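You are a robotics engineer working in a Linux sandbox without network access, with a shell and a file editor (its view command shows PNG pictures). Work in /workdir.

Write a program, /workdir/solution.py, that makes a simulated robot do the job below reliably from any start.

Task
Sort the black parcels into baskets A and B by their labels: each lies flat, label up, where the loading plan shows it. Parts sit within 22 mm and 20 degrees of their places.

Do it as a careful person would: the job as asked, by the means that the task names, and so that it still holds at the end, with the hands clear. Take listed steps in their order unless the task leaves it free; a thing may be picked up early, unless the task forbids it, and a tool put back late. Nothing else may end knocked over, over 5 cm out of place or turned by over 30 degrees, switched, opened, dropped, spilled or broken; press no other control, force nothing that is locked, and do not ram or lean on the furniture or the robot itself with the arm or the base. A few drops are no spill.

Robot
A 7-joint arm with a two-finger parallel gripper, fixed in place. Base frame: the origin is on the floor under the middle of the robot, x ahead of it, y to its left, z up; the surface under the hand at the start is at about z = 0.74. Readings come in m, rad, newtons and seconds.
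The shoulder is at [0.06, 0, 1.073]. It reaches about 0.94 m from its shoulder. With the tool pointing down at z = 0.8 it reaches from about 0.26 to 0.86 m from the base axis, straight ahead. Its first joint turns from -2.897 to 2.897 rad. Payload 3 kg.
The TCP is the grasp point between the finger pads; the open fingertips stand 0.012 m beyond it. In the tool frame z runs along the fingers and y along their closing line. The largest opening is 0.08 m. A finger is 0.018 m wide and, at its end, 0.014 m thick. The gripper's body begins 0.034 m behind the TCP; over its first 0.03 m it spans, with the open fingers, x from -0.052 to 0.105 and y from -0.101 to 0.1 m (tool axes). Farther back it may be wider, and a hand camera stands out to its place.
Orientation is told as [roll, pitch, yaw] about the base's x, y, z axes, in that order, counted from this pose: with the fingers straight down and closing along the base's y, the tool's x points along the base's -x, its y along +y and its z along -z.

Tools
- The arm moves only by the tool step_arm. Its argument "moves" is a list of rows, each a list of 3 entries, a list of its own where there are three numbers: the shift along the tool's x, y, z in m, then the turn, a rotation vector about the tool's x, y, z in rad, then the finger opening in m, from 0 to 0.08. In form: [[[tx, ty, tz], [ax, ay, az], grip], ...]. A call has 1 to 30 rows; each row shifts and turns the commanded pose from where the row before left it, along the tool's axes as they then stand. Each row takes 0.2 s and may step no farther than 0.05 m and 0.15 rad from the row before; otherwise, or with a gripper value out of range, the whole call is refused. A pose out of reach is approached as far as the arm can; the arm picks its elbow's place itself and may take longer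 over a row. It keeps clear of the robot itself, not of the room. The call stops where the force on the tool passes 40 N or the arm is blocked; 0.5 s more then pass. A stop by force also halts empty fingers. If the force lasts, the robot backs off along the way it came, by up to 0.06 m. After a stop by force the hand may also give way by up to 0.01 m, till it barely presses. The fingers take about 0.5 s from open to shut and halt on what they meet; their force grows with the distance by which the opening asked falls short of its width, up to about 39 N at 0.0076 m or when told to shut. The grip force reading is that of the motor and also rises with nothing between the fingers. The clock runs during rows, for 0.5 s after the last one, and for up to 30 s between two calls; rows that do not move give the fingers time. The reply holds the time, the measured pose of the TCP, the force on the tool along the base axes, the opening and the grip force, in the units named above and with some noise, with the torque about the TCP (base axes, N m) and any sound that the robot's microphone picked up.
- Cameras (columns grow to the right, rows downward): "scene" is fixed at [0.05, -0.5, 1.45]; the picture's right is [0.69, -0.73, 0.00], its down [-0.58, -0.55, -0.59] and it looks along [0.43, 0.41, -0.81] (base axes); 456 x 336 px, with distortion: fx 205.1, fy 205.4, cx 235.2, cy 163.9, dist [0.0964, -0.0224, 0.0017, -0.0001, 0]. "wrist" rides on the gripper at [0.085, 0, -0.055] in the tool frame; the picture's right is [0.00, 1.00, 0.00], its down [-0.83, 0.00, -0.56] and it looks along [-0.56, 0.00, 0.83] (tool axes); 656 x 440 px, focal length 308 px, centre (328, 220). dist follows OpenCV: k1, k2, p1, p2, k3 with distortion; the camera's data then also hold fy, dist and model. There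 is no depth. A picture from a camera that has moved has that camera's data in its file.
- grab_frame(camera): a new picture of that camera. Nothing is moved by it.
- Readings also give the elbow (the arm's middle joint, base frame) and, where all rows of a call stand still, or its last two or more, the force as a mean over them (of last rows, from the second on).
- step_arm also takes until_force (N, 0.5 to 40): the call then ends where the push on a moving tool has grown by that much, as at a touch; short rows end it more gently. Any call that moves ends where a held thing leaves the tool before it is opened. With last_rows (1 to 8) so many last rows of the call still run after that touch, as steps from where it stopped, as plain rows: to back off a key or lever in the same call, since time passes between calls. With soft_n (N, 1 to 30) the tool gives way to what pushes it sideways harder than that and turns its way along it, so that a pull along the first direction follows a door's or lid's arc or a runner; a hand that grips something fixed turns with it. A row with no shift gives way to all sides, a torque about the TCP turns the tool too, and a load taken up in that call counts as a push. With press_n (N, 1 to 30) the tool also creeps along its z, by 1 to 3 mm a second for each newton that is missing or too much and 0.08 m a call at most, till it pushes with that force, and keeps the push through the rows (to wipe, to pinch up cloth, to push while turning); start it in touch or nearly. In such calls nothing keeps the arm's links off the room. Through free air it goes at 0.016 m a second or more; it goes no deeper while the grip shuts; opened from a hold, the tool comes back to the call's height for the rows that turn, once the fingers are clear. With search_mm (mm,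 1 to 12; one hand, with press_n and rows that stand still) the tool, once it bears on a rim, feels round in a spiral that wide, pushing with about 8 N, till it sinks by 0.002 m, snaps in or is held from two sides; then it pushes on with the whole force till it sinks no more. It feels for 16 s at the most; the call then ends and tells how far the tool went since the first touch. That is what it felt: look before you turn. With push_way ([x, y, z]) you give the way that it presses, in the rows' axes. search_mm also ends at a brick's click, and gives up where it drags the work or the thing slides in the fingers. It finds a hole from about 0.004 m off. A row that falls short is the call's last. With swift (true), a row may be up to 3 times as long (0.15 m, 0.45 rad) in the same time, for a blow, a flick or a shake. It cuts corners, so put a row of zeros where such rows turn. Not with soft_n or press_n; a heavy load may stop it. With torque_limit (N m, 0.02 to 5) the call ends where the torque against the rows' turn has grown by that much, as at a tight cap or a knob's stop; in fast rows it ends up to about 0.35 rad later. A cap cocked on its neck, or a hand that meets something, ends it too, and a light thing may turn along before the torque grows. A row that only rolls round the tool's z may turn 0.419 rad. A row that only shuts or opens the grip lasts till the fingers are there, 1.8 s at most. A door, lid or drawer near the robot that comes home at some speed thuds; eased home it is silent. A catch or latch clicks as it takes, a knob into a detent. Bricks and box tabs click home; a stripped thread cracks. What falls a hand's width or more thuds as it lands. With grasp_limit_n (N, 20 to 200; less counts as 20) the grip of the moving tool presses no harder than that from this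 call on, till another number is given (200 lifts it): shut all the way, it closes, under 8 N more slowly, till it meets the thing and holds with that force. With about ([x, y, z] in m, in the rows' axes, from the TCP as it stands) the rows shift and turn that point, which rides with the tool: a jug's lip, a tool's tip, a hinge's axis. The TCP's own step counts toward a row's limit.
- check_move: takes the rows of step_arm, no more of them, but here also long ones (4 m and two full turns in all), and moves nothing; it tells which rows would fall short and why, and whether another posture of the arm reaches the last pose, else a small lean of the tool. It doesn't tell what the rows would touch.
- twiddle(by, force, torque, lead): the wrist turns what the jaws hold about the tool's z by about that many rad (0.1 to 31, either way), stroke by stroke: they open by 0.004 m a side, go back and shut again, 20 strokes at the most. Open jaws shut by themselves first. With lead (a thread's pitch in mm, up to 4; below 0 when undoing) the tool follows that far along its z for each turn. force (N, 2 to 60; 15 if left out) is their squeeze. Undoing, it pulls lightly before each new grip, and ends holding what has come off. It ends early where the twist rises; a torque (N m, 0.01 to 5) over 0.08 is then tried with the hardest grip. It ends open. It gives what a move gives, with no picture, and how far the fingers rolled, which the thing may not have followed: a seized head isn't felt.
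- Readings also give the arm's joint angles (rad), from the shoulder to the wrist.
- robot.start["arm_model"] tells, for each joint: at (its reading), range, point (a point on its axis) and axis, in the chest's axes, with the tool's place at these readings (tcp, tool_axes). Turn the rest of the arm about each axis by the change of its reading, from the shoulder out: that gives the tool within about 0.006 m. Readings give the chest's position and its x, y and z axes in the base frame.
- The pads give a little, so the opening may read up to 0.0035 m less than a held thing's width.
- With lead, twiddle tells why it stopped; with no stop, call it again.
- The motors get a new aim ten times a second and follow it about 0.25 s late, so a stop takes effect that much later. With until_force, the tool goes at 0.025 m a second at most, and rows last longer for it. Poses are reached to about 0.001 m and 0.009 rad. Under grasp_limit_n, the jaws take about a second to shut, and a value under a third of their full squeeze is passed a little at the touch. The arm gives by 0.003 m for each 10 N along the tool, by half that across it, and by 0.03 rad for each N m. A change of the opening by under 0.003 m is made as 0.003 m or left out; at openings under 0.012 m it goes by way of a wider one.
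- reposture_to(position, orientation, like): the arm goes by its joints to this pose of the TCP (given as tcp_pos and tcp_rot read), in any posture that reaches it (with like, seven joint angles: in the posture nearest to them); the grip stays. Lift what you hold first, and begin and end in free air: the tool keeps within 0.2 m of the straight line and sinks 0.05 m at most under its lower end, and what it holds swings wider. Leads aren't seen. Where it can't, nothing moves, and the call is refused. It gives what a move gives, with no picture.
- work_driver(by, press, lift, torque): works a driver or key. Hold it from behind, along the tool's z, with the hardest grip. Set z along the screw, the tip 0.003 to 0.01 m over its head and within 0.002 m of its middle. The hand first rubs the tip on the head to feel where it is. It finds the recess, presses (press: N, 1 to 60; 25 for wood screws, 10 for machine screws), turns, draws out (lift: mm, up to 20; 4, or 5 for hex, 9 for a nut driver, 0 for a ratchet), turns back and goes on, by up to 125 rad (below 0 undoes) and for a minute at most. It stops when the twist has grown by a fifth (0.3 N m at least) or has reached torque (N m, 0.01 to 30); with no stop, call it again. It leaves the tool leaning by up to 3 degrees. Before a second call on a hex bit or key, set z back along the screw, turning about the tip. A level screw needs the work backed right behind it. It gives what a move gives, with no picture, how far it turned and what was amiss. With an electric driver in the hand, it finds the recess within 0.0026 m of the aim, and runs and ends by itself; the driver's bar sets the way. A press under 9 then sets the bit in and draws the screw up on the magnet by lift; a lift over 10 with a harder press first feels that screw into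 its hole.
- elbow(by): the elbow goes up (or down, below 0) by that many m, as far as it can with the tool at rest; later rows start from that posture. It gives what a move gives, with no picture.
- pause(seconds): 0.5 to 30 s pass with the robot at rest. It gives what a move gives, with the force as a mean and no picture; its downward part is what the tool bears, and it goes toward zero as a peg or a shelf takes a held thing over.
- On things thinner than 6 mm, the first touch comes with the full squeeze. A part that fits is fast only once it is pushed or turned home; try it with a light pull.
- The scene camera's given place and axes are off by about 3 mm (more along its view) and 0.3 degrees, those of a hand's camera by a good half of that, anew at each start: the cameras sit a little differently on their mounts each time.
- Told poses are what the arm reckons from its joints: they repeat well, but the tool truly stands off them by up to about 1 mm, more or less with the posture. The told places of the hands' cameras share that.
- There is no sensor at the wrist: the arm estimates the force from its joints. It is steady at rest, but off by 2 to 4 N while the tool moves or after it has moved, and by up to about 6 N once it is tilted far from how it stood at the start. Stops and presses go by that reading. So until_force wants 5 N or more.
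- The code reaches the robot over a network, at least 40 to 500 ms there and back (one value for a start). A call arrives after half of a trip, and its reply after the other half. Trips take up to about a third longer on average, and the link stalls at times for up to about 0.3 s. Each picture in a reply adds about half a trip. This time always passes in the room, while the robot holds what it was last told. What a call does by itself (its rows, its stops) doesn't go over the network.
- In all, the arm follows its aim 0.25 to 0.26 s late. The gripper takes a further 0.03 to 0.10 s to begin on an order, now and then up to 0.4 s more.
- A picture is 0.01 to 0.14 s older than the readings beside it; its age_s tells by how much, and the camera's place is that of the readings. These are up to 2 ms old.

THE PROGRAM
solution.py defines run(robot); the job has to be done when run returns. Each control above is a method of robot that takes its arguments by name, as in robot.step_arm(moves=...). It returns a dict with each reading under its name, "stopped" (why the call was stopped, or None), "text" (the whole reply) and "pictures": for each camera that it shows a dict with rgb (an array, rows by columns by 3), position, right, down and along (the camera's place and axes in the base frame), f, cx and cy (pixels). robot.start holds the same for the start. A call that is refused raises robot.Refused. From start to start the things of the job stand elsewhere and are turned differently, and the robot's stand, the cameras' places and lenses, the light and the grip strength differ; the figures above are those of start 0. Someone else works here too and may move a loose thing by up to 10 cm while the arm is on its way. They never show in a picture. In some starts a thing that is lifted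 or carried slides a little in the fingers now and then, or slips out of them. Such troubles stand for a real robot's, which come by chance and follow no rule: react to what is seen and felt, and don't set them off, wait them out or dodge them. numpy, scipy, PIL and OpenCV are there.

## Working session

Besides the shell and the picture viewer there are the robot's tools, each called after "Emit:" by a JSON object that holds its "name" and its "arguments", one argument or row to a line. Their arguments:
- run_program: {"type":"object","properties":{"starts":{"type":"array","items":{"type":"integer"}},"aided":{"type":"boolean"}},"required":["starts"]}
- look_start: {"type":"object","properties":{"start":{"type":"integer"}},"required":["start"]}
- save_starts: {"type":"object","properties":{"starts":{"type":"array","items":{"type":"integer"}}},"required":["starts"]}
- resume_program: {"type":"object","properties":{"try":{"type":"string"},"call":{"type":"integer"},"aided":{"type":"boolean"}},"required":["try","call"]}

Start 0 reads:
t: 0.0
tcp_pos: [0.4113, -0.2071, 1.0192]
tcp_rot: [0.002, 0.0, 0.0]
contact_force: [0.0, 0.0, 0.0]
wrist_torque: [0.0, 0.0, 0.0]
opening: 0.0801
grasp_force: 0.0
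joint angles: [0.04, -0.421, -0.564, 2.585, -0.274, 0.937, -0.319]
elbow: [-0.0041, -0.047, 1.3901]
chest position: [0.0, -0.0, 1.0731]
chest axes: [[1.0, 0.0, 0.0], [0.0, 1.0, 0.0], [0.0, 0.0, 1.0]]
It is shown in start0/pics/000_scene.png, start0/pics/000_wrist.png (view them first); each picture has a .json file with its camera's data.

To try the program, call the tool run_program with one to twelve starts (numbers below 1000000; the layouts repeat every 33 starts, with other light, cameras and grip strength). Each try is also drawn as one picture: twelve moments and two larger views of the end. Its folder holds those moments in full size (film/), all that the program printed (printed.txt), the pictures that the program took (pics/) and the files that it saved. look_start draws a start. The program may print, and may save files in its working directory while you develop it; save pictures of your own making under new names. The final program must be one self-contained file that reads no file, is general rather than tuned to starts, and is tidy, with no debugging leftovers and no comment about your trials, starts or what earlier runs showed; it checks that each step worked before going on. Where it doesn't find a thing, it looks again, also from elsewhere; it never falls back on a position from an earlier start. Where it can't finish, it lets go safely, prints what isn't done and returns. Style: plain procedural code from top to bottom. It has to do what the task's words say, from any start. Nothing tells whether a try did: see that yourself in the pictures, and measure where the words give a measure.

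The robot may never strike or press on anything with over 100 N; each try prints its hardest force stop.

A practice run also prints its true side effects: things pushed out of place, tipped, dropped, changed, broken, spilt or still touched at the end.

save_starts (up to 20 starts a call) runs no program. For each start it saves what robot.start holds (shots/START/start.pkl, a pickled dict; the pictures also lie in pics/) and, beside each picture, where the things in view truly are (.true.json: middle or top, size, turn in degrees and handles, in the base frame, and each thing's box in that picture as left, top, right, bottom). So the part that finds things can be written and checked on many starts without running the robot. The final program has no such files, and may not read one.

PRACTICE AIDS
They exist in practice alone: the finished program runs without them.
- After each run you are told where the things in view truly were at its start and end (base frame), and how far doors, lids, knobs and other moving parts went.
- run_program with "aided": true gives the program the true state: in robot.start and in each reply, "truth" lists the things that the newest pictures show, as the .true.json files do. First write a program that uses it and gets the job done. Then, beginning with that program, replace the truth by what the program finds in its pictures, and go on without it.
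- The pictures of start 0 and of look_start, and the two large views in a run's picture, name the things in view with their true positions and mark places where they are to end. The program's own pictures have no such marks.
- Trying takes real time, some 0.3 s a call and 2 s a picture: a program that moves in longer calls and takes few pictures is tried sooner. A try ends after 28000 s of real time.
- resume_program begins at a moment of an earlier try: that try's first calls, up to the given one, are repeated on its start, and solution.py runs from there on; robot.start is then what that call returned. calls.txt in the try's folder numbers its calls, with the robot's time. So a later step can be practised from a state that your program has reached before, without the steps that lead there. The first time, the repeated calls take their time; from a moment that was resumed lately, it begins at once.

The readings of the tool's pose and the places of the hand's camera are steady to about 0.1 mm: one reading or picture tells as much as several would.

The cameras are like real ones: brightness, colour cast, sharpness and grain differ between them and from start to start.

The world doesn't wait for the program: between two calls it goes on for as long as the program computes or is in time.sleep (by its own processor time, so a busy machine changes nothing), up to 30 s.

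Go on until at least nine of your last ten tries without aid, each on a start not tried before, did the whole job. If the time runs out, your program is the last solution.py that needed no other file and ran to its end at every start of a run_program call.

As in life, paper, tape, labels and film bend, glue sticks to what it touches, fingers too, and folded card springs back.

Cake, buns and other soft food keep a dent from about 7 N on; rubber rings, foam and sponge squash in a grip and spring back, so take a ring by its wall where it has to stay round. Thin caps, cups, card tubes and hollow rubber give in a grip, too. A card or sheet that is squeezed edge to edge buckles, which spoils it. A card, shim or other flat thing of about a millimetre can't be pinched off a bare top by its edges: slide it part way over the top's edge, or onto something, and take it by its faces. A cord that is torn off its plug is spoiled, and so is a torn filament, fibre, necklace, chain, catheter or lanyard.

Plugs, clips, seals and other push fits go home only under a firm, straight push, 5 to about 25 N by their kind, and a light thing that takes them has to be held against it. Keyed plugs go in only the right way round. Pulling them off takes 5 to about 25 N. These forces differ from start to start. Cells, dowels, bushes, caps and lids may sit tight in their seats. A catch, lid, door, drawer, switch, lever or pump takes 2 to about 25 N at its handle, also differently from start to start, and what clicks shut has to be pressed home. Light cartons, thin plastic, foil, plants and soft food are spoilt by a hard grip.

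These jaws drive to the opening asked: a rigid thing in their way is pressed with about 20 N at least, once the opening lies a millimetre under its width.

```bash
cd /workdir; ls -laR . | head -50; cat start0/pics/*.json
```

```text
.:
total 16
drwxr-xr-x  4 agent agent 4096 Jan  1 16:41 .
drwxr-xr-x 22 root  root  4096 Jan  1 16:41 ..
drwxr-xr-x  2 agent agent 4096 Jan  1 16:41 pics
drwxr-xr-x  3 agent agent 4096 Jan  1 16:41 start0

./pics:
total 8
drwxr-xr-x 2 agent agent 4096 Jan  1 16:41 .
drwxr-xr-x 4 agent agent 4096 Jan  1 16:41 ..

./start0:
total 12
drwxr-xr-x 3 agent agent 4096 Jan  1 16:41 .
drwxr-xr-x 4 agent agent 4096 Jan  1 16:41 ..
drwxr-xr-x 2 agent agent 4096 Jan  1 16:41 pics

./start0/pics:
total 692
drwxr-xr-x 2 agent agent   4096 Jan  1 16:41 .
drwxr-xr-x 3 agent agent   4096 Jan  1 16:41 ..
-rw-r--r-- 1 agent agent    270 Jan  1  1970 000_scene.json
-rw-r--r-- 1 agent agent 243500 Jan  1  1970 000_scene.png
-rw-r--r-- 1 agent agent    193 Jan  1  1970 000_wrist.json
-rw-r--r-- 1 agent agent 444908 Jan  1  1970 000_wrist.png
{"position": [0.05, -0.5, 1.45], "right": [0.6878, -0.7259, 0.0], "down": [-0.5844, -0.5537, -0.5932], "along": [0.4306, 0.408, -0.8051], "f": 205.1, "cx": 235.2, "cy": 163.9, "fy": 205.4, "dist": [0.0964, -0.0224, 0.0017, -0.0001, 0], "model": "radial", "age_s": 0.097}{"position": [0.3268, -0.2075, 1.0734], "right": [0.0008, 1.0, 0.001], "down": [0.8279, -0.0012, 0.561], "along": [0.561, 0.0004, -0.8279], "f": 308.4, "cx": 328.0, "cy": 220.0, "age_s": 0.101}
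```

View /workdir/start0/pics/000_scene.png

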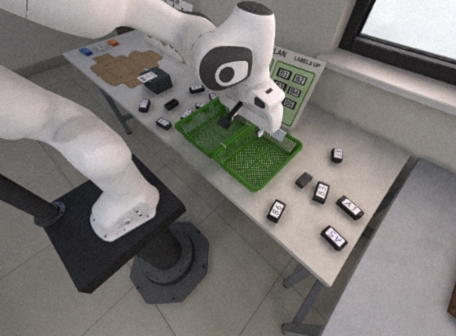

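View /workdir/start0/pics/000_wrist.png

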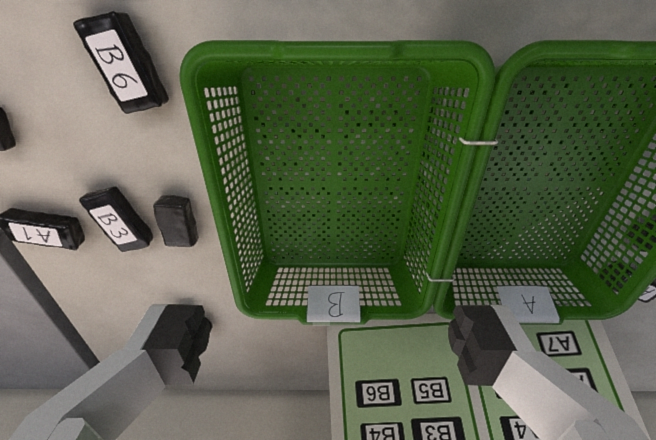

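Emit:
{"name": "look_start", "arguments": {
  "start": 0
}}

```text
t: 0.0
tcp_pos: [0.4113, -0.2071, 1.0192]
tcp_rot: [0.002, 0.0, 0.0]
contact_force: [0.0, 0.0, 0.0]
wrist_torque: [0.0, 0.0, 0.0]
opening: 0.0801
grasp_force: 0.0
joint angles: [0.04, -0.421, -0.564, 2.585, -0.274, 0.937, -0.319]
elbow: [-0.0041, -0.047, 1.3901]
chest position: [0.0, -0.0, 1.0731]
chest axes: [[1.0, 0.0, 0.0], [0.0, 1.0, 0.0], [0.0, 0.0, 1.0]]
pictures: runs/001_start0/pics/000_scene.png, runs/001_start0/pics/000_wrist.png
```

Emit:
{"name": "save_starts", "arguments": {
  "starts": [0,1,2,3,4,5,6,7,8,9,10,11,12,13,14,15,16,17,18,19]
}}

```text
shots/0: start.pkl, 
shots/1: start.pkl, 
shots/2: start.pkl, pics/000_scene.true.json, pics/000_wrist.true.json
shots/3: start.pkl, pics/000_scene.true.json, pics/000_wrist.true.json
shots/4: start.pkl, 
shots/5: start.pkl, 
shots/6: start.pkl, pics/000_scene.true.json, pics/000_wrist.true.json
shots/7: start.pkl, 
shots/8: start.pkl, pics/000_scene.true.json, pics/000_wrist.true.json
shots/9: start.pkl, pics/000_scene.true.json, pics/000_wrist.true.json
shots/10: start.pkl, pics/000_scene.true.json, pics/000_wrist.true.json
shots/11: start.pkl, 
shots/12: start.pkl, 
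shots/13: start.pkl, 
shots/14: start.pkl, 
shots/15: start.pkl, pics/000_scene.true.json, pics/000_wrist.true.json
shots/16: start.pkl, pics/000_scene.true.json, pics/000_wrist.true.json
shots/17: start.pkl, pics/000_scene.true.json, pics/000_wrist.true.json
shots/18: start.pkl, pics/000_scene.true.json, pics/000_wrist.true.json
shots/19: start.pkl, 
```

```bash
cd /workdir; ls -R shots/0 shots/2 runs; cat shots/2/pics/*.true.json; python3 -c "
import pickle
d=pickle.load(open('shots/0/start.pkl','rb'))
for k,v in d.items():
    if k!='pictures': print(k,v)
    else:
        for c,p in v.items(): print(c,{a:(b if a!='rgb' else b.shape) for a,b in p.items()})
"; nproc; free -g; python3 -c "import cv2,scipy,numpy,PIL;print(cv2.__version__,scipy.__version__,numpy.__version__,PIL.__version__)"; pip list 2>/dev/null; fc-list | head -30
```

```text
runs:
001_start0

runs/001_start0:
pics

runs/001_start0/pics:
000_scene.json
000_scene.png
000_wrist.json
000_wrist.png

shots/0:
pics
start.pkl

shots/0/pics:
000_scene.json
000_scene.png
000_wrist.json
000_wrist.png

shots/2:
pics
start.pkl

shots/2/pics:
000_scene.json
000_scene.png
000_scene.true.json
000_wrist.json
000_wrist.png
000_wrist.true.json
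{"time_s": 0.0, "things": [{"name": "route parcel", "centre": [0.524, -0.506, 0.752], "size": [0.084, 0.042, 0.023], "yaw": 45.0, "tilt": 0, "foot_top_z": [0.74, 0.763], "box": [285, 209, 308, 235]}, {"name": "route parcel", "centre": [0.478, 0.254, 0.756], "size": [0.076, 0.044, 0.032], "yaw": -93.0, "tilt": 0, "foot_top_z": [0.74, 0.772], "box": [116, 157, 134, 169]}, {"name": "route parcel", "centre": [0.481, -0.376, 0.753], "size": [0.066, 0.038, 0.025], "yaw": 8.0, "tilt": 180, "foot_top_z": [0.74, 0.765], "box": [249, 207, 264, 227]}, {"name": "route parcel", "centre": [0.687, 0.415, 0.754], "size": [0.086, 0.04, 0.028], "yaw": -33.0, "tilt": 0, "foot_top_z": [0.74, 0.768], "box": [124, 124, 142, 135]}, {"name": "route parcel", "centre": [0.421, -0.525, 0.751], "size": [0.072, 0.045, 0.021], "yaw": -151.0, "tilt": 0, "foot_top_z": [0.74, 0.761], "box": [283, 238, 303, 263]}, {"name": "route parcel", "centre": [0.731, 0.234, 0.755], "size": [0.078, 0.036, 0.029], "yaw": 27.0, "tilt": 0, "foot_top_z": [0.74, 0.769], "box": [161, 128, 172, 138]}, {"name": "route parcel", "centre": [0.811, -0.451, 0.757], "size": [0.068, 0.042, 0.034], "yaw": 140.0, "tilt": 0, "foot_top_z": [0.74, 0.774], "box": [292, 159, 308, 171]}, {"name": "route parcel", "centre": [0.413, 0.388, 0.755], "size": [0.082, 0.044, 0.03], "yaw": 172.0, "tilt": 0, "foot_top_z": [0.74, 0.77], "box": [78, 156, 103, 171]}, {"name": "route parcel", "centre": [0.364, 0.29, 0.754], "size": [0.07, 0.04, 0.027], "yaw": -26.0, "tilt": 0, "foot_top_z": [0.74, 0.767], "box": [85, 171, 109, 186]}, {"name": "route parcel", "centre": [0.638, -0.389, 0.75], "size": [0.086, 0.045, 0.021], "yaw": -125.0, "tilt": 0, "foot_top_z": [0.74, 0.761], "box": [264, 178, 284, 198]}, {"name": "route parcel", "centre": [0.52, 0.381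, 0.753], "size": [0.074, 0.037, 0.026], "yaw": 24.0, "tilt": 180, "foot_top_z": [0.74, 0.766], "box": [104, 143, 120, 158]}, {"name": "route parcel", "centre": [0.575, 0.292, 0.755], "size": [0.066, 0.041, 0.031], "yaw": 86.0, "tilt": 0, "foot_top_z": [0.74, 0.771], "box": [127, 143, 143, 154]}, {"name": "route parcel", "centre": [0.378, -0.446, 0.752], "size": [0.08, 0.043, 0.024], "yaw": 7.0, "tilt": 0, "foot_top_z": [0.74, 0.764], "box": [255, 236, 275, 266]}, {"name": "double basket", "centre": [0.5, -0.08, 0.785], "size": [0.485, 0.308, 0.089], "yaw": -90.0, "tilt": 0, "foot_top_z": [0.74, 0.829], "box": [114, 137, 259, 234]}, {"name": "loading plan", "centre": [0.799, -0.09, 0.873], "size": [0.42, 0.193, 0.265], "yaw": -95.0, "tilt": 0, "foot_top_z": [0.74, 1.005], "box": [182, 81, 278, 171]}]}{"time_s": 0.0, "things": [{"name": "route parcel", "centre": [0.524, -0.506, 0.752], "size": [0.084, 0.042, 0.023], "yaw": 45.0, "tilt": 0, "foot_top_z": [0.74, 0.763], "box": [0, 146, 16, 181]}, {"name": "route parcel", "centre": [0.478, 0.254, 0.756], "size": [0.076, 0.044, 0.032], "yaw": -93.0, "tilt": 0, "foot_top_z": [0.74, 0.772], "box": [596, 83, 656, 131]}, {"name": "route parcel", "centre": [0.481, -0.376, 0.753], "size": [0.066, 0.038, 0.025], "yaw": 8.0, "tilt": 180, "foot_top_z": [0.74, 0.765], "box": [16, 77, 96, 143]}, {"name": "route parcel", "centre": [0.687, 0.415, 0.754], "size": [0.086, 0.04, 0.028], "yaw": -33.0, "tilt": 0, "foot_top_z": [0.74, 0.768], "box": [627, 242, 656, 279]}, {"name": "route parcel", "centre": [0.421, -0.525, 0.751], "size": [0.072, 0.045, 0.021], "yaw": -151.0, "tilt": 0, "foot_top_z": [0.74, 0.761]}, {"name": "route parcel", "centre": [0.731, 0.234, 0.755], "size": [0.078, 0.036, 0.029], "yaw": 27.0, "tilt": 0, "foot_top_z": [0.74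, 0.769], "box": [515, 251, 550, 301]}, {"name": "route parcel", "centre": [0.811, -0.451, 0.757], "size": [0.068, 0.042, 0.034], "yaw": 140.0, "tilt": 0, "foot_top_z": [0.74, 0.774], "box": [89, 293, 129, 329]}, {"name": "route parcel", "centre": [0.413, 0.388, 0.755], "size": [0.082, 0.044, 0.03], "yaw": 172.0, "tilt": 0, "foot_top_z": [0.74, 0.77]}, {"name": "route parcel", "centre": [0.364, 0.29, 0.754], "size": [0.07, 0.04, 0.027], "yaw": -26.0, "tilt": 0, "foot_top_z": [0.74, 0.767]}, {"name": "route parcel", "centre": [0.638, -0.389, 0.75], "size": [0.086, 0.045, 0.021], "yaw": -125.0, "tilt": 0, "foot_top_z": [0.74, 0.761], "box": [67, 198, 143, 249]}, {"name": "route parcel", "centre": [0.52, 0.381, 0.753], "size": [0.074, 0.037, 0.026], "yaw": 24.0, "tilt": 180, "foot_top_z": [0.74, 0.766]}, {"name": "route parcel", "centre": [0.575, 0.292, 0.755], "size": [0.066, 0.041, 0.031], "yaw": 86.0, "tilt": 0, "foot_top_z": [0.74, 0.771], "box": [589, 169, 656, 204]}, {"name": "route parcel", "centre": [0.378, -0.446, 0.752], "size": [0.08, 0.043, 0.024], "yaw": 7.0, "tilt": 0, "foot_top_z": [0.74, 0.764]}, {"name": "double basket", "centre": [0.5, -0.08, 0.785], "size": [0.485, 0.308, 0.089], "yaw": -90.0, "tilt": 0, "foot_top_z": [0.74, 0.829], "box": [3, 0, 656, 274]}, {"name": "loading plan", "centre": [0.799, -0.09, 0.873], "size": [0.42, 0.193, 0.265], "yaw": -95.0, "tilt": 0, "foot_top_z": [0.74, 1.005], "box": [139, 250, 489, 440]}]}stopped None
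text t: 0.0
tcp_pos: [0.4113, -0.2071, 1.0192]
tcp_rot: [0.002, 0.0, 0.0]
contact_force: [0.0, 0.0, 0.0]
wrist_torque: [0.0, 0.0, 0.0]
opening: 0.0801
grasp_force: 0.0
joint angles: [0.04, -0.421, -0.564, 2.585, -0.274, 0.937, -0.319]
elbow: [-0.0041, -0.047, 1.3901]
chest position: [0.0, -0.0, 1.0731]
chest axes: [[1.0, 0.0, 0.0], [0.0, 1.0, 0.0], [0.0, 0.0, 1.0]]
t 0.0
tcp_pos [0.4113, -0.2071, 1.0192]
tcp_rot [0.002, 0.0, 0.0]
contact_force [0.0, 0.0, 0.0]
wrist_torque [0.0, 0.0, 0.0]
opening 0.0801
grasp_force 0.0
joint angles [0.04, -0.421, -0.564, 2.585, -0.274, 0.937, -0.319]
elbow [-0.0041, -0.047, 1.3901]
chest position [0.0, -0.0, 1.0731]
chest axes [[1.0, 0.0, 0.0], [0.0, 1.0, 0.0], [0.0, 0.0, 1.0]]
scene {'position': array([ 0.05, -0.5 ,  1.45]), 'right': array([ 0.6878, -0.7259,  0.    ]), 'down': array([-0.5844, -0.5537, -0.5932]), 'along': array([ 0.4306,  0.408 , -0.8051]), 'f': 205.1, 'cx': 235.2, 'cy': 163.9, 'fy': 205.4, 'dist': array([ 0.0964, -0.0224,  0.0017, -0.0001,  0.    ]), 'model': 'radial', 'age_s': 0.097, 'rgb': (336, 456, 3)}
wrist {'position': array([ 0.3268, -0.2075,  1.0734]), 'right': array([8.e-04, 1.e+00, 1.e-03]), 'down': array([ 0.8279, -0.0012,  0.561 ]), 'along': array([ 5.610e-01,  4.000e-04, -8.279e-01]), 'f': 308.4, 'cx': 328.0, 'cy': 220.0, 'age_s': 0.101, 'rgb': (440, 656, 3)}
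arm_model {'at': [0.03944, -0.42045, -0.56409, 2.58483, -0.27367, 0.93724, -0.3194], 'range': [[-2.86234, 2.86234], [-1.72788, 1.72788], [-2.86234, 2.86234], [0.10472, 3.03687], [-2.86234, 2.86234], [-0.57596, 3.12414], [-3.64774, 2.07694]], 'point': [[0.06, 0.0, 0.0], [0.06, 0.0, 0.0], [-0.0689, -0.0051, 0.2885], [-0.0036, -0.0467, 0.3169], [0.3278, -0.1797, 0.1533], [0.3278, -0.1797, 0.1533], [0.4113, -0.2072, 0.0462]], 'axis': [[0.0, 0.0, 1.0], [-0.0394, 0.9992, 0.0], [-0.4079, -0.0161, 0.9129], [0.4544, 0.8636, 0.2183], [0.7648, -0.2526, -0.5927], [0.3141, 0.9494, 0.0007], [-0.0007, 0.0009, -1.0]], 'slides': [False, False, False, False, False, False, False], 'tcp': [0.4112, -0.2071, -0.0538], 'tool_axes': [[-1.0, 0.0001, 0.0007], [0.0001, 1.0, 0.0009], [-0.0007, 0.0009, -1.0]]}
2
               total        used        free      shared  buff/cache   available
Mem:               3           0           3           0           0           3
Swap:              0           0           0
4.12.0 1.16.1 2.3.5 12.3.0bash: fc-list: command not found
```

View /workdir/runs/001_start0/pics/000_scene.png

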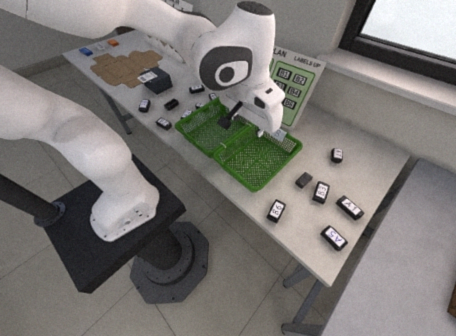

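View /workdir/v/scene0.png

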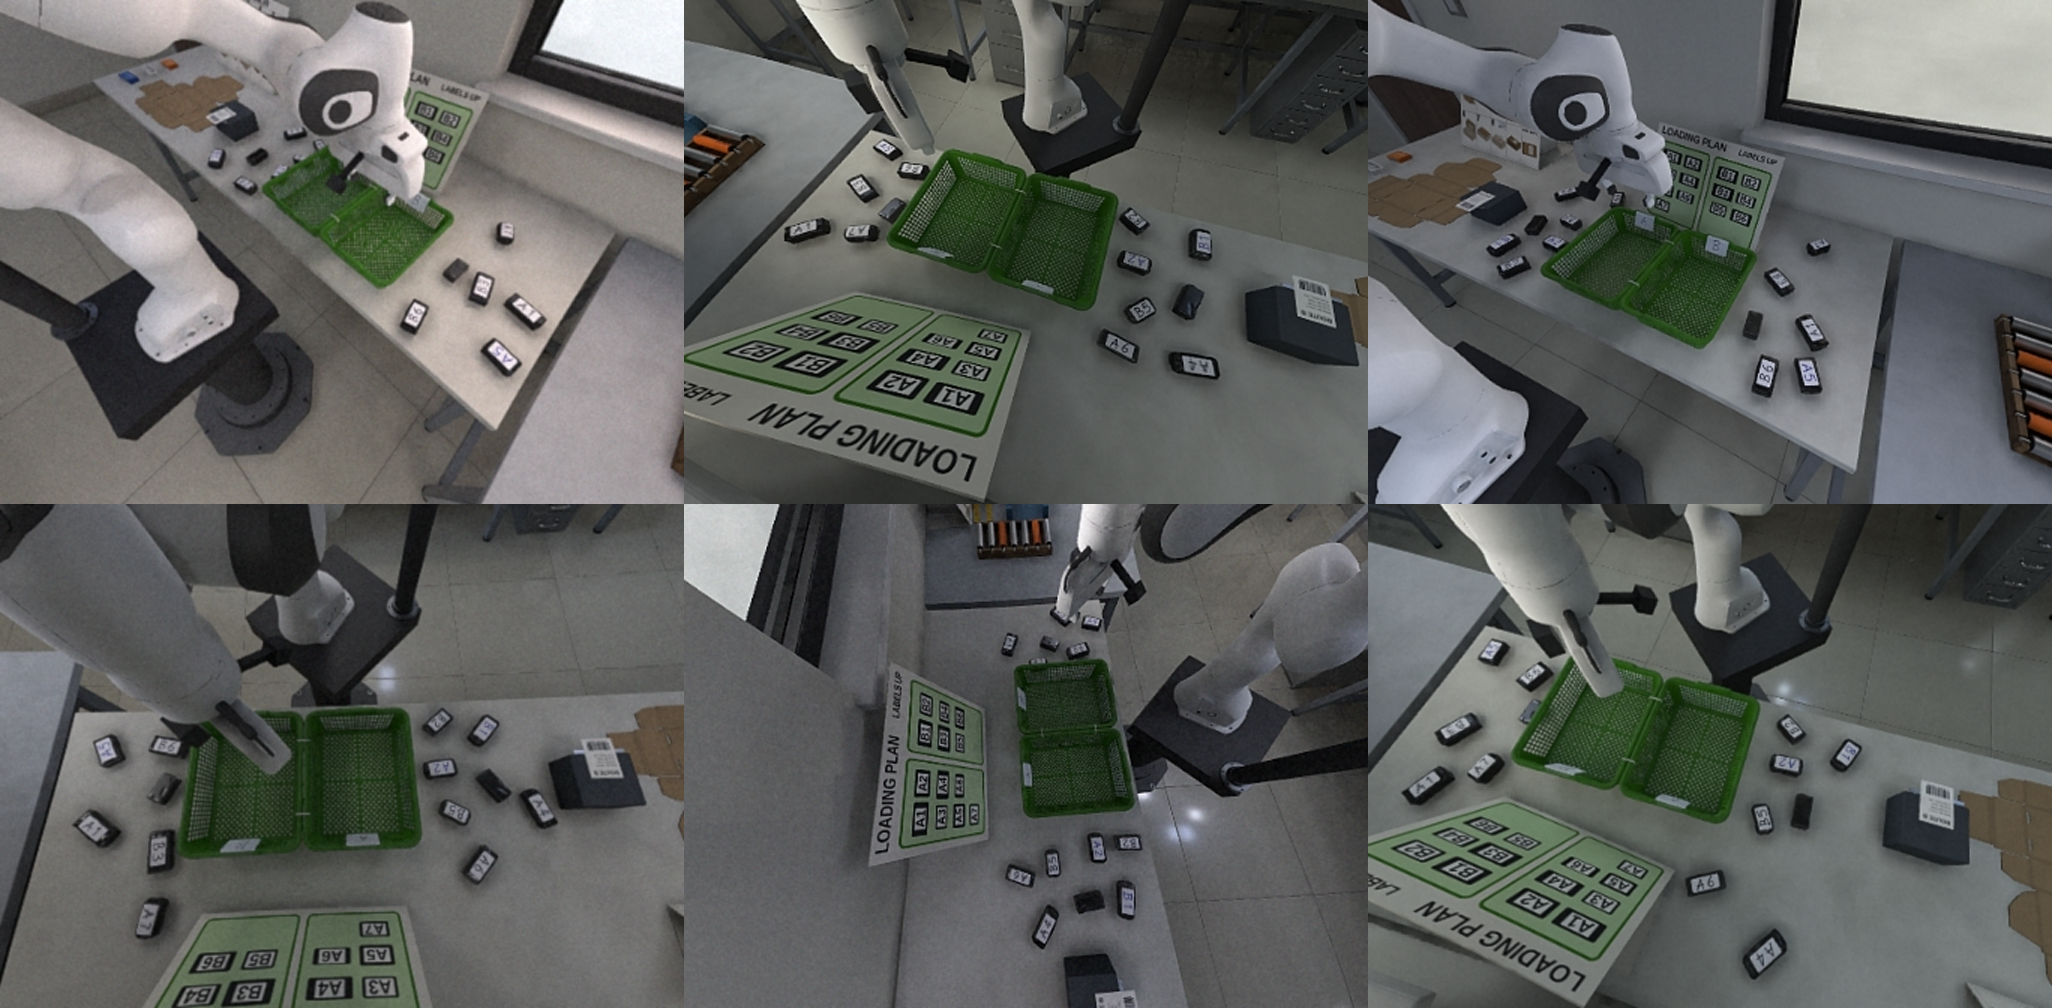

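View /workdir/v/wrist0.png

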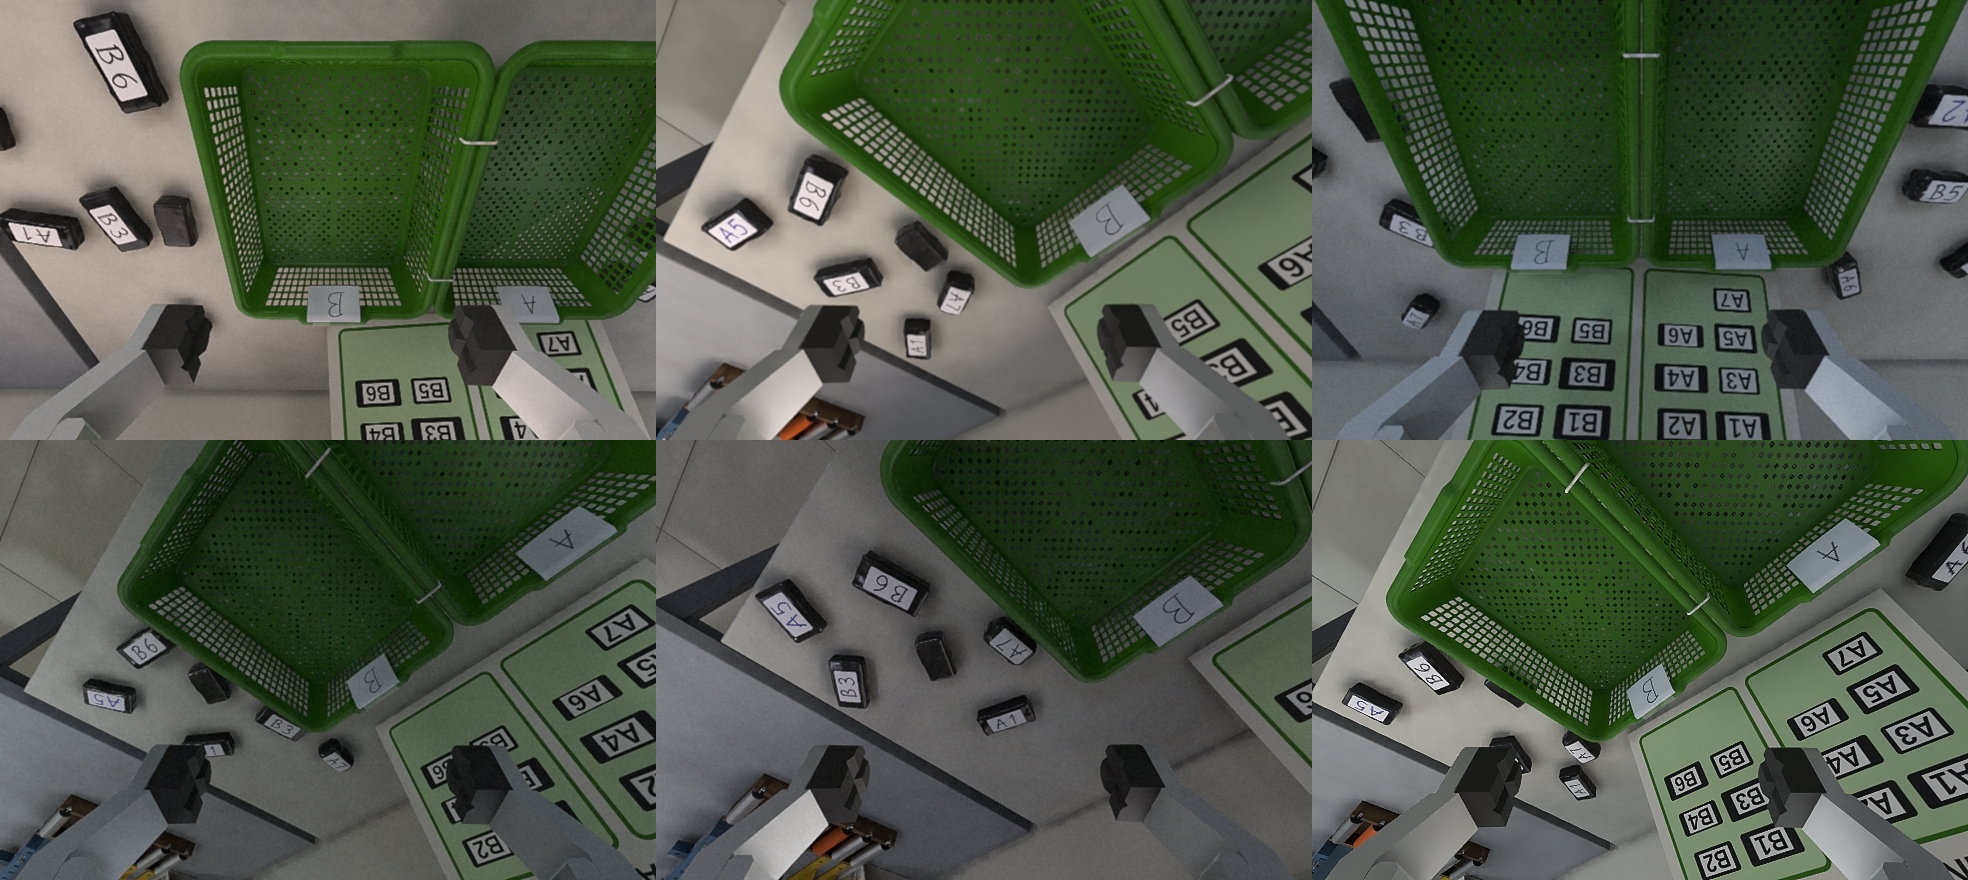

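View /workdir/v/scene6.png

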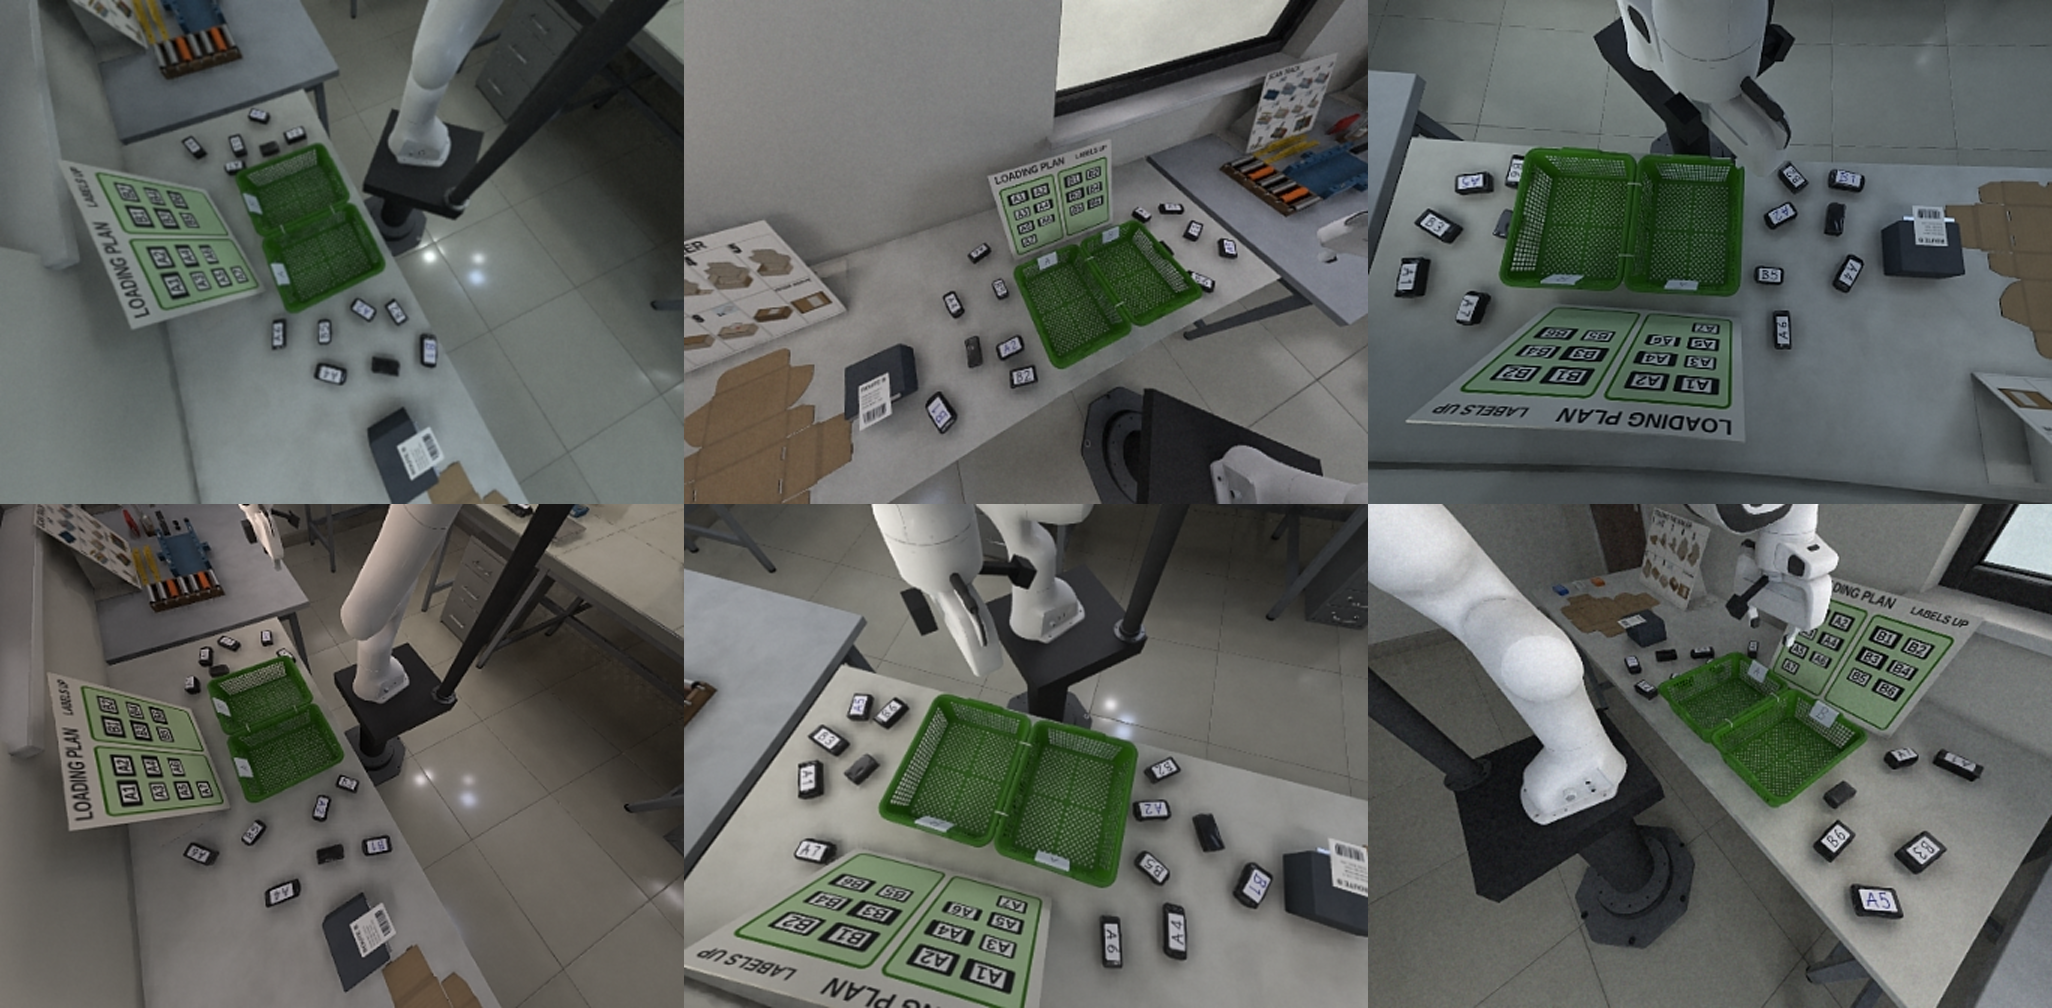

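View /workdir/v/scene12.png

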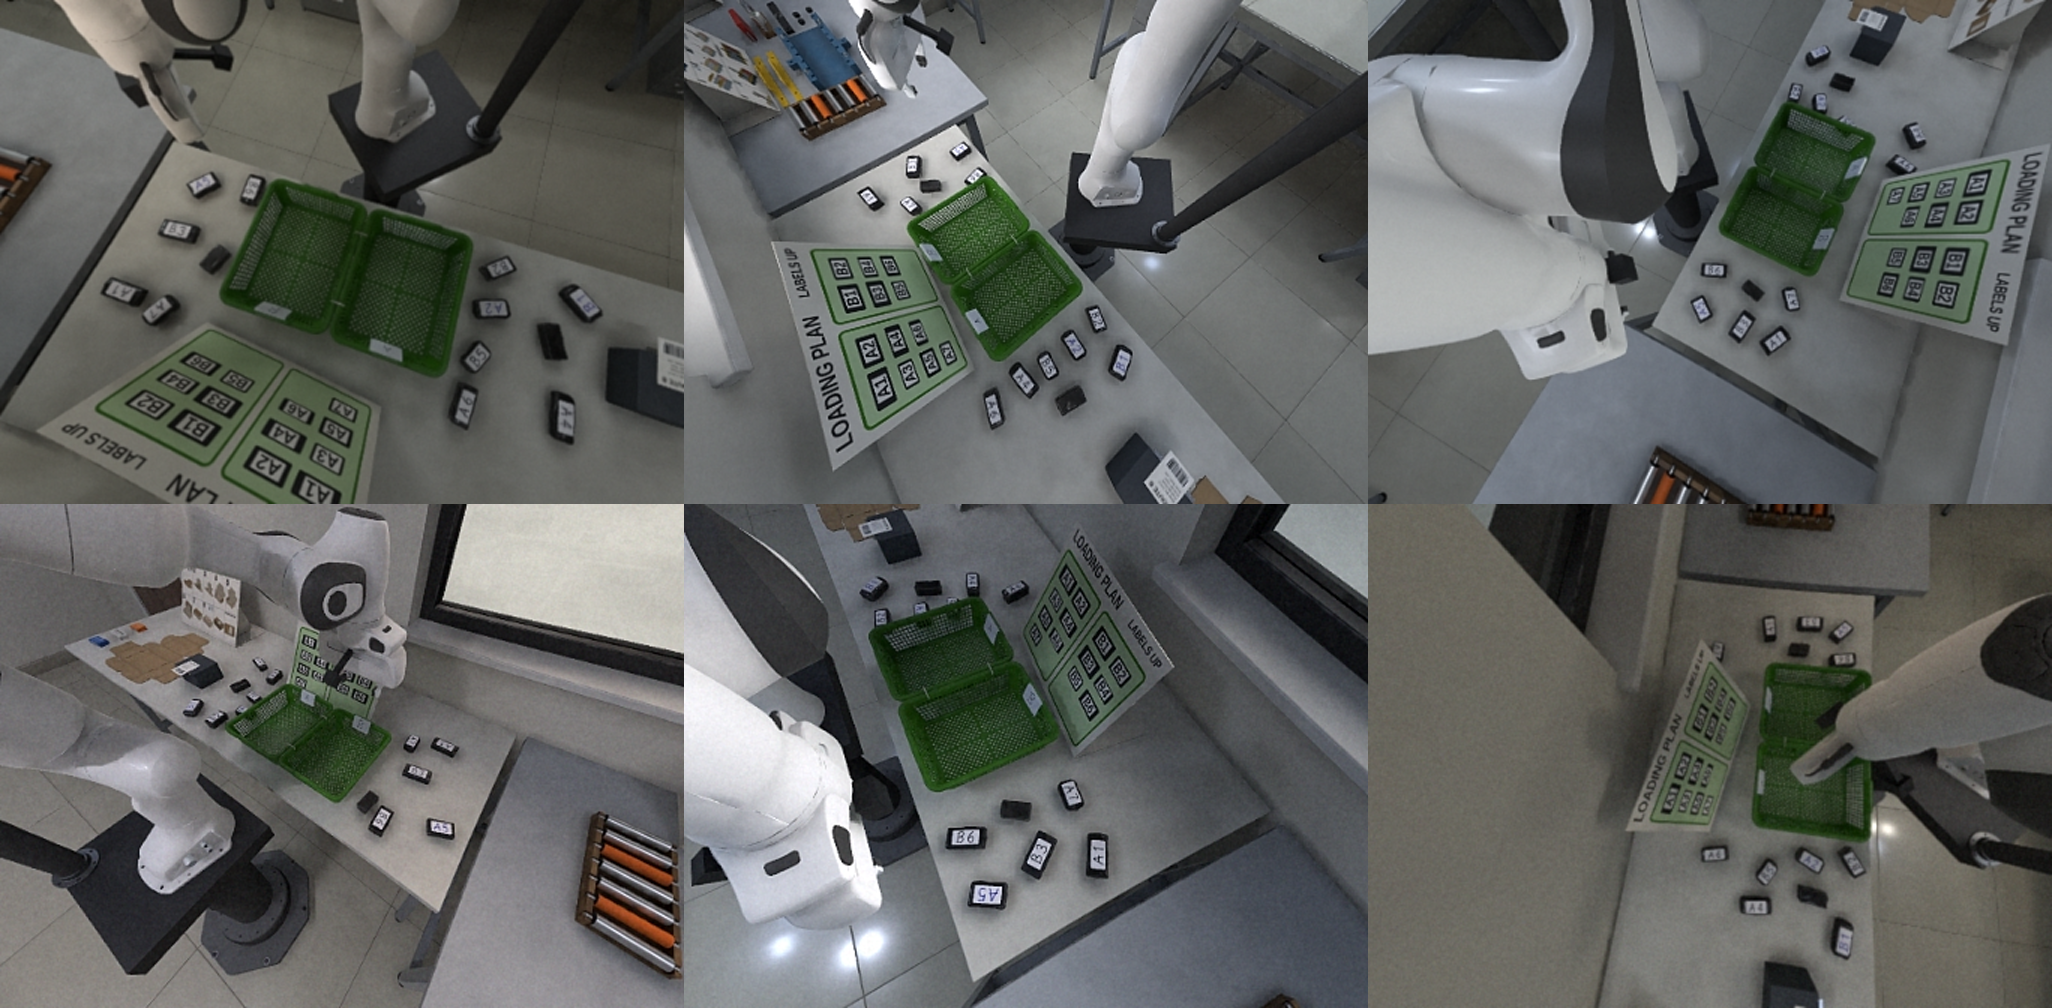

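```bash
cd /workdir; python3 -c "
import json,glob,numpy as np
for s in [2,3,6,8,9,10,15,16,17,18]:
    T={}
    for c in ['scene','wrist']:
        for t in json.load(open(f'shots/{s}/pics/000_{c}.true.json'))['things']:
            T[tuple(t['centre'])]=t
    b=[t for t in T.values() if t['name']=='double basket'][0]
    a=np.radians(b['yaw']);R=np.array([[np.cos(a),np.sin(a)],[-np.sin(a),np.cos(a)]])
    print(s,b['centre'],b['yaw'],b['size'],b['foot_top_z'],'robot',(R@(-np.array(b['centre'][:2]))).round(3))
    if s in (2,3,8,9):
      for t in sorted(T.values(),key=lambda t:t['size']):
        p=R@(np.array(t['centre'][:2])-b['centre'][:2])
        print('   ',t['name'],p.round(3),'r=%.2f'%np.hypot(*t['centre'][:2]),t['size'],(t['yaw']-b['yaw']+180)%360-180,t['tilt'],[k for k in t if k not in ('name','centre','size','yaw','tilt','foot_top_z','box')])
    else: print('    rmax',sorted(round(float(np.hypot(*t['centre'][:2])),2) for t in T.values() if 'parcel' in t['name']), [t['size'] for t in T.values() if t['tilt']>90])
"
```

```text
2 [0.5, -0.08, 0.785] -90.0 [0.485, 0.308, 0.089] [0.74, 0.829] robot [-0.08 -0.5 ]
    route parcel [ 0.296 -0.019] r=0.61 [0.066, 0.038, 0.025] 98.0 180 []
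    route parcel [-0.372  0.075] r=0.64 [0.066, 0.041, 0.031] 176.0 0 []
    route parcel [0.371 0.311] r=0.93 [0.068, 0.042, 0.034] -130.0 0 []
    route parcel [-0.37  -0.136] r=0.47 [0.07, 0.04, 0.027] 64.0 0 []
    route parcel [ 0.445 -0.079] r=0.67 [0.072, 0.045, 0.021] -61.0 0 []
    route parcel [-0.461  0.02 ] r=0.64 [0.074, 0.037, 0.026] 114.0 180 []
    route parcel [-0.334 -0.022] r=0.54 [0.076, 0.044, 0.032] -3.0 0 []
    route parcel [-0.314  0.231] r=0.77 [0.078, 0.036, 0.029] 117.0 0 []
    route parcel [ 0.366 -0.122] r=0.58 [0.08, 0.043, 0.024] 97.0 0 []
    route parcel [-0.468 -0.087] r=0.57 [0.082, 0.044, 0.03] -98.0 0 []
    route parcel [0.426 0.024] r=0.73 [0.084, 0.042, 0.023] 135.0 0 []
    route parcel [-0.495  0.187] r=0.80 [0.086, 0.04, 0.028] 57.0 0 []
    route parcel [0.309 0.138] r=0.75 [0.086, 0.045, 0.021] -35.0 0 []
    loading plan [0.01  0.299] r=0.80 [0.42, 0.193, 0.265] -5.0 0 []
    double basket [0. 0.] r=0.51 [0.485, 0.308, 0.089] 0.0 0 []
3 [0.375, 0.332, 0.785] -45.0 [0.485, 0.308, 0.089] [0.74, 0.829] robot [-0.03 -0.5 ]
    route parcel [0.322 0.001] r=0.61 [0.066, 0.038, 0.025] 62.0 180 []
    route parcel [-0.334  0.082] r=0.66 [0.066, 0.041, 0.031] -28.0 0 []
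    route parcel [0.301 0.257] r=0.83 [0.068, 0.042, 0.034] 83.0 0 []
    route parcel [-0.323 -0.136] r=0.47 [0.07, 0.04, 0.027] 40.0 0 []
    route parcel [ 0.46  -0.095] r=0.64 [0.072, 0.045, 0.021] -62.0 0 []
    route parcel [-0.431  0.024] r=0.66 [0.074, 0.037, 0.026] 125.0 180 []
    route parcel [-0.314 -0.018] r=0.56 [0.076, 0.044, 0.032] 6.0 0 []
    route parcel [-0.37  0.19] r=0.77 [0.078, 0.036, 0.029] 46.0 0 []
    route parcel [ 0.325 -0.098] r=0.54 [0.08, 0.043, 0.024] 167.0 0 []
    route parcel [-0.43 -0.11] r=0.56 [0.082, 0.044, 0.03] 48.0 0 []
    route parcel [0.447 0.081] r=0.75 [0.084, 0.042, 0.023] 142.0 0 []
    route parcel [-0.518  0.076] r=0.75 [0.086, 0.04, 0.028] 110.0 0 []
    route parcel [0.308 0.136] r=0.72 [0.086, 0.045, 0.021] 97.0 0 []
    loading plan [0.002 0.36 ] r=0.86 [0.42, 0.193, 0.265] -1.0 0 []
    double basket [0. 0.] r=0.50 [0.485, 0.308, 0.089] 0.0 0 []Traceback (most recent call last):
  File "<string>", line 8, in <module>
    b=[t for t in T.values() if t['name']=='double basket'][0]
      ~~~~~~~~~~~~~~~~~~~~~~~~~~~~~~~~~~~~~~~~~~~~~~~~~~~~~^^^
IndexError: list index out of range
```

```bash
cd /workdir; python3 -c "
import json,glob,numpy as np
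for s in [2,3,6,8,9,10,15,16,17,18]:
    T={}
    for c in ['scene','wrist']:
        for t in json.load(open(f'shots/{s}/pics/000_{c}.true.json'))['things']:
            T[tuple(t['centre'])]=t
    print(s,set(t['name'] for t in T.values()),len(T))
    b=[t for t in T.values() if t['name']=='double basket']
    if not b: continue
    b=b[0]
    a=np.radians(b['yaw']);R=np.array([[np.cos(a),np.sin(a)],[-np.sin(a),np.cos(a)]])
    print(s,b['centre'],b['yaw'],b['size'],b['foot_top_z'],'robot',(R@(-np.array(b['centre'][:2]))).round(3))
    print('    rmax',sorted(round(float(np.hypot(*t['centre'][:2])),2) for t in T.values() if 'parcel' in t['name']), [t['size'] for t in T.values() if t['tilt']>90])
    for t in T.values():
      if 'plan' in t['name']: print('    plan',(R@(np.array(t['centre'][:2])-b['centre'][:2])).round(3),(t['yaw']-b['yaw']+180)%360-180)
"; cat shots/6/pics/000_scene.true.json | head -c 1500
```

```text
2 {'route parcel', 'loading plan', 'double basket'} 15
2 [0.5, -0.08, 0.785] -90.0 [0.485, 0.308, 0.089] [0.74, 0.829] robot [-0.08 -0.5 ]
    rmax [0.47, 0.54, 0.57, 0.58, 0.61, 0.64, 0.64, 0.67, 0.73, 0.75, 0.77, 0.8, 0.93] [[0.066, 0.038, 0.025], [0.074, 0.037, 0.026]]
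    plan [0.01  0.299] -5.0
3 {'route parcel', 'loading plan', 'double basket'} 15
3 [0.375, 0.332, 0.785] -45.0 [0.485, 0.308, 0.089] [0.74, 0.829] robot [-0.03 -0.5 ]
    rmax [0.47, 0.54, 0.56, 0.56, 0.61, 0.64, 0.66, 0.66, 0.72, 0.75, 0.75, 0.77, 0.83] [[0.066, 0.038, 0.025], [0.074, 0.037, 0.026]]
    plan [0.002 0.36 ] -1.0
6 {'route parcel'} 13
8 {'route parcel', 'loading plan', 'double basket'} 15
8 [0.41, 0.368, 0.785] -45.0 [0.485, 0.308, 0.089] [0.74, 0.829] robot [-0.03 -0.55]
    rmax [0.52, 0.54, 0.59, 0.61, 0.62, 0.65, 0.66, 0.71, 0.74, 0.78, 0.82, 0.82, 0.84] [[0.066, 0.038, 0.025], [0.074, 0.037, 0.026]]
    plan [-0.036  0.284] -2.0
9 {'route parcel'} 13
10 {'route parcel', 'double basket'} 14
10 [0.339, 0.438, 0.785] -45.0 [0.485, 0.308, 0.089] [0.74, 0.829] robot [ 0.07  -0.549]
    rmax [0.54, 0.57, 0.59, 0.64, 0.67, 0.69, 0.72, 0.74, 0.76, 0.84, 0.84, 0.85, 0.85] [[0.066, 0.038, 0.025], [0.074, 0.037, 0.026]]
15 {'route parcel', 'double basket'} 14
15 [0.45, -0.03, 0.785] -90.0 [0.485, 0.308, 0.089] [0.74, 0.829] robot [-0.03 -0.45]
    rmax [0.47, 0.49, 0.5, 0.52, 0.56, 0.59, 0.67, 0.67, 0.68, 0.73, 0.74, 0.82, 0.83] [[0.066, 0.038, 0.025], [0.074, 0.037, 0.026]]
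16 {'route parcel'} 13
17 {'route parcel', 'loading plan', 'double basket'} 15
17 [0.339, 0.368, 0.785] -45.0 [0.485, 0.308, 0.089] [0.74, 0.829] robot [ 0.021 -0.5  ]
    rmax [0.48, 0.49, 0.56, 0.58, 0.63, 0.63, 0.64, 0.66, 0.7, 0.75, 0.77, 0.82, 0.85] [[0.066, 0.038, 0.025], [0.074, 0.037, 0.026]]
    plan [-0.054  0.316] -12.0
18 {'route parcel', 'double basket'} 14
18 [0.269, 0.438, 0.785] -45.0 [0.485, 0.308, 0.089] [0.74, 0.829] robot [ 0.12 -0.5 ]
    rmax [0.44, 0.5, 0.56, 0.57, 0.65, 0.66, 0.67, 0.74, 0.74, 0.79, 0.81, 0.82, 0.83] [[0.066, 0.038, 0.025], [0.074, 0.037, 0.026]]
{"time_s": 0.0, "things": [{"name": "route parcel", "centre": [0.768, 0.3, 0.752], "size": [0.084, 0.042, 0.023], "yaw": 151.0, "tilt": 0, "foot_top_z": [0.74, 0.763], "box": [120, 90, 138, 107]}, {"name": "route parcel", "centre": [0.021, 0.631, 0.756], "size": [0.076, 0.044, 0.032], "yaw": -12.0, "tilt": 0, "foot_top_z": [0.74, 0.772], "box": [233, 199, 251, 215]}, {"name": "route parcel", "centre": [0.525, 0.21, 0.753], "size": [0.066, 0.038, 0.025], "yaw": 40.0, "tilt": 180, "foot_top_z": [0.74, 0.765], "box": [172, 94, 187, 105]}, {"name": "route parcel", "centre": [0.052, 0.815, 0.754], "size": [0.086, 0.04, 0.028], "yaw": 7.0, "tilt": 0, "foot_top_z": [0.74, 0.768], "box": [208, 241, 232, 257]}, {"name": "route parcel", "centre": [0.621, 0.092, 0.751], "size": [0.072, 0.045, 0.021], "yaw": -176.0, "tilt": 0, "foot_top_z": [0.74, 0.761], "box": [165, 72, 180, 83]}, {"name": "route parcel", "centre": [0.226, 0.771, 0.755], "size": [0.078, 0.036, 0.029], "yaw": -64.0, "tilt": 0, "foot_top_z": [0.74, 0.769], "box": [180, 212, 192, 233]}, {"name": "route parcel", "centre": [0.595, 0.326, 0.757], "size": [0.068, 0.042, 0.034], "yaw": 34.0, "tilt": 0, "foot_top_z": [0.74, 0.774], "box": [149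, 106, 165, 117]}, {"name": "route parcel", "centre": [-0.183, 0.67, 0.755], "size": [0.082, 0.044, 0.03], "yaw": 102.0, "tilt": 0, "foot_top_z": [0.74, 0.77], "box": [279, 222, 292, 246]}, {"name": "route parcel", "centre": [-0.071, 0.605, 0.754], "size": [0.07, 0.04, 0.027], "yaw": -38.0
```

Emit:
{"name": "look_start", "arguments": {
  "start": 2
}}

```text
t: 0.0
tcp_pos: [0.4741, -0.0807, 1.0464]
tcp_rot: [0.0, 0.002, 0.0]
contact_force: [0.0, 0.0, 0.0]
wrist_torque: [0.0, 0.0, 0.0]
opening: 0.08
grasp_force: 0.0
joint angles: [-0.173, -0.349, -0.019, 2.51, -0.007, 0.984, -0.187]
elbow: [0.029, 0.004, 1.398]
chest position: [-0.0001, -0.0001, 1.0729]
chest axes: [[1.0, 0.0, 0.0], [0.0, 1.0, 0.0], [0.0, 0.0, 1.0]]
pictures: runs/003_start2/pics/000_scene.png, runs/003_start2/pics/000_wrist.png
```

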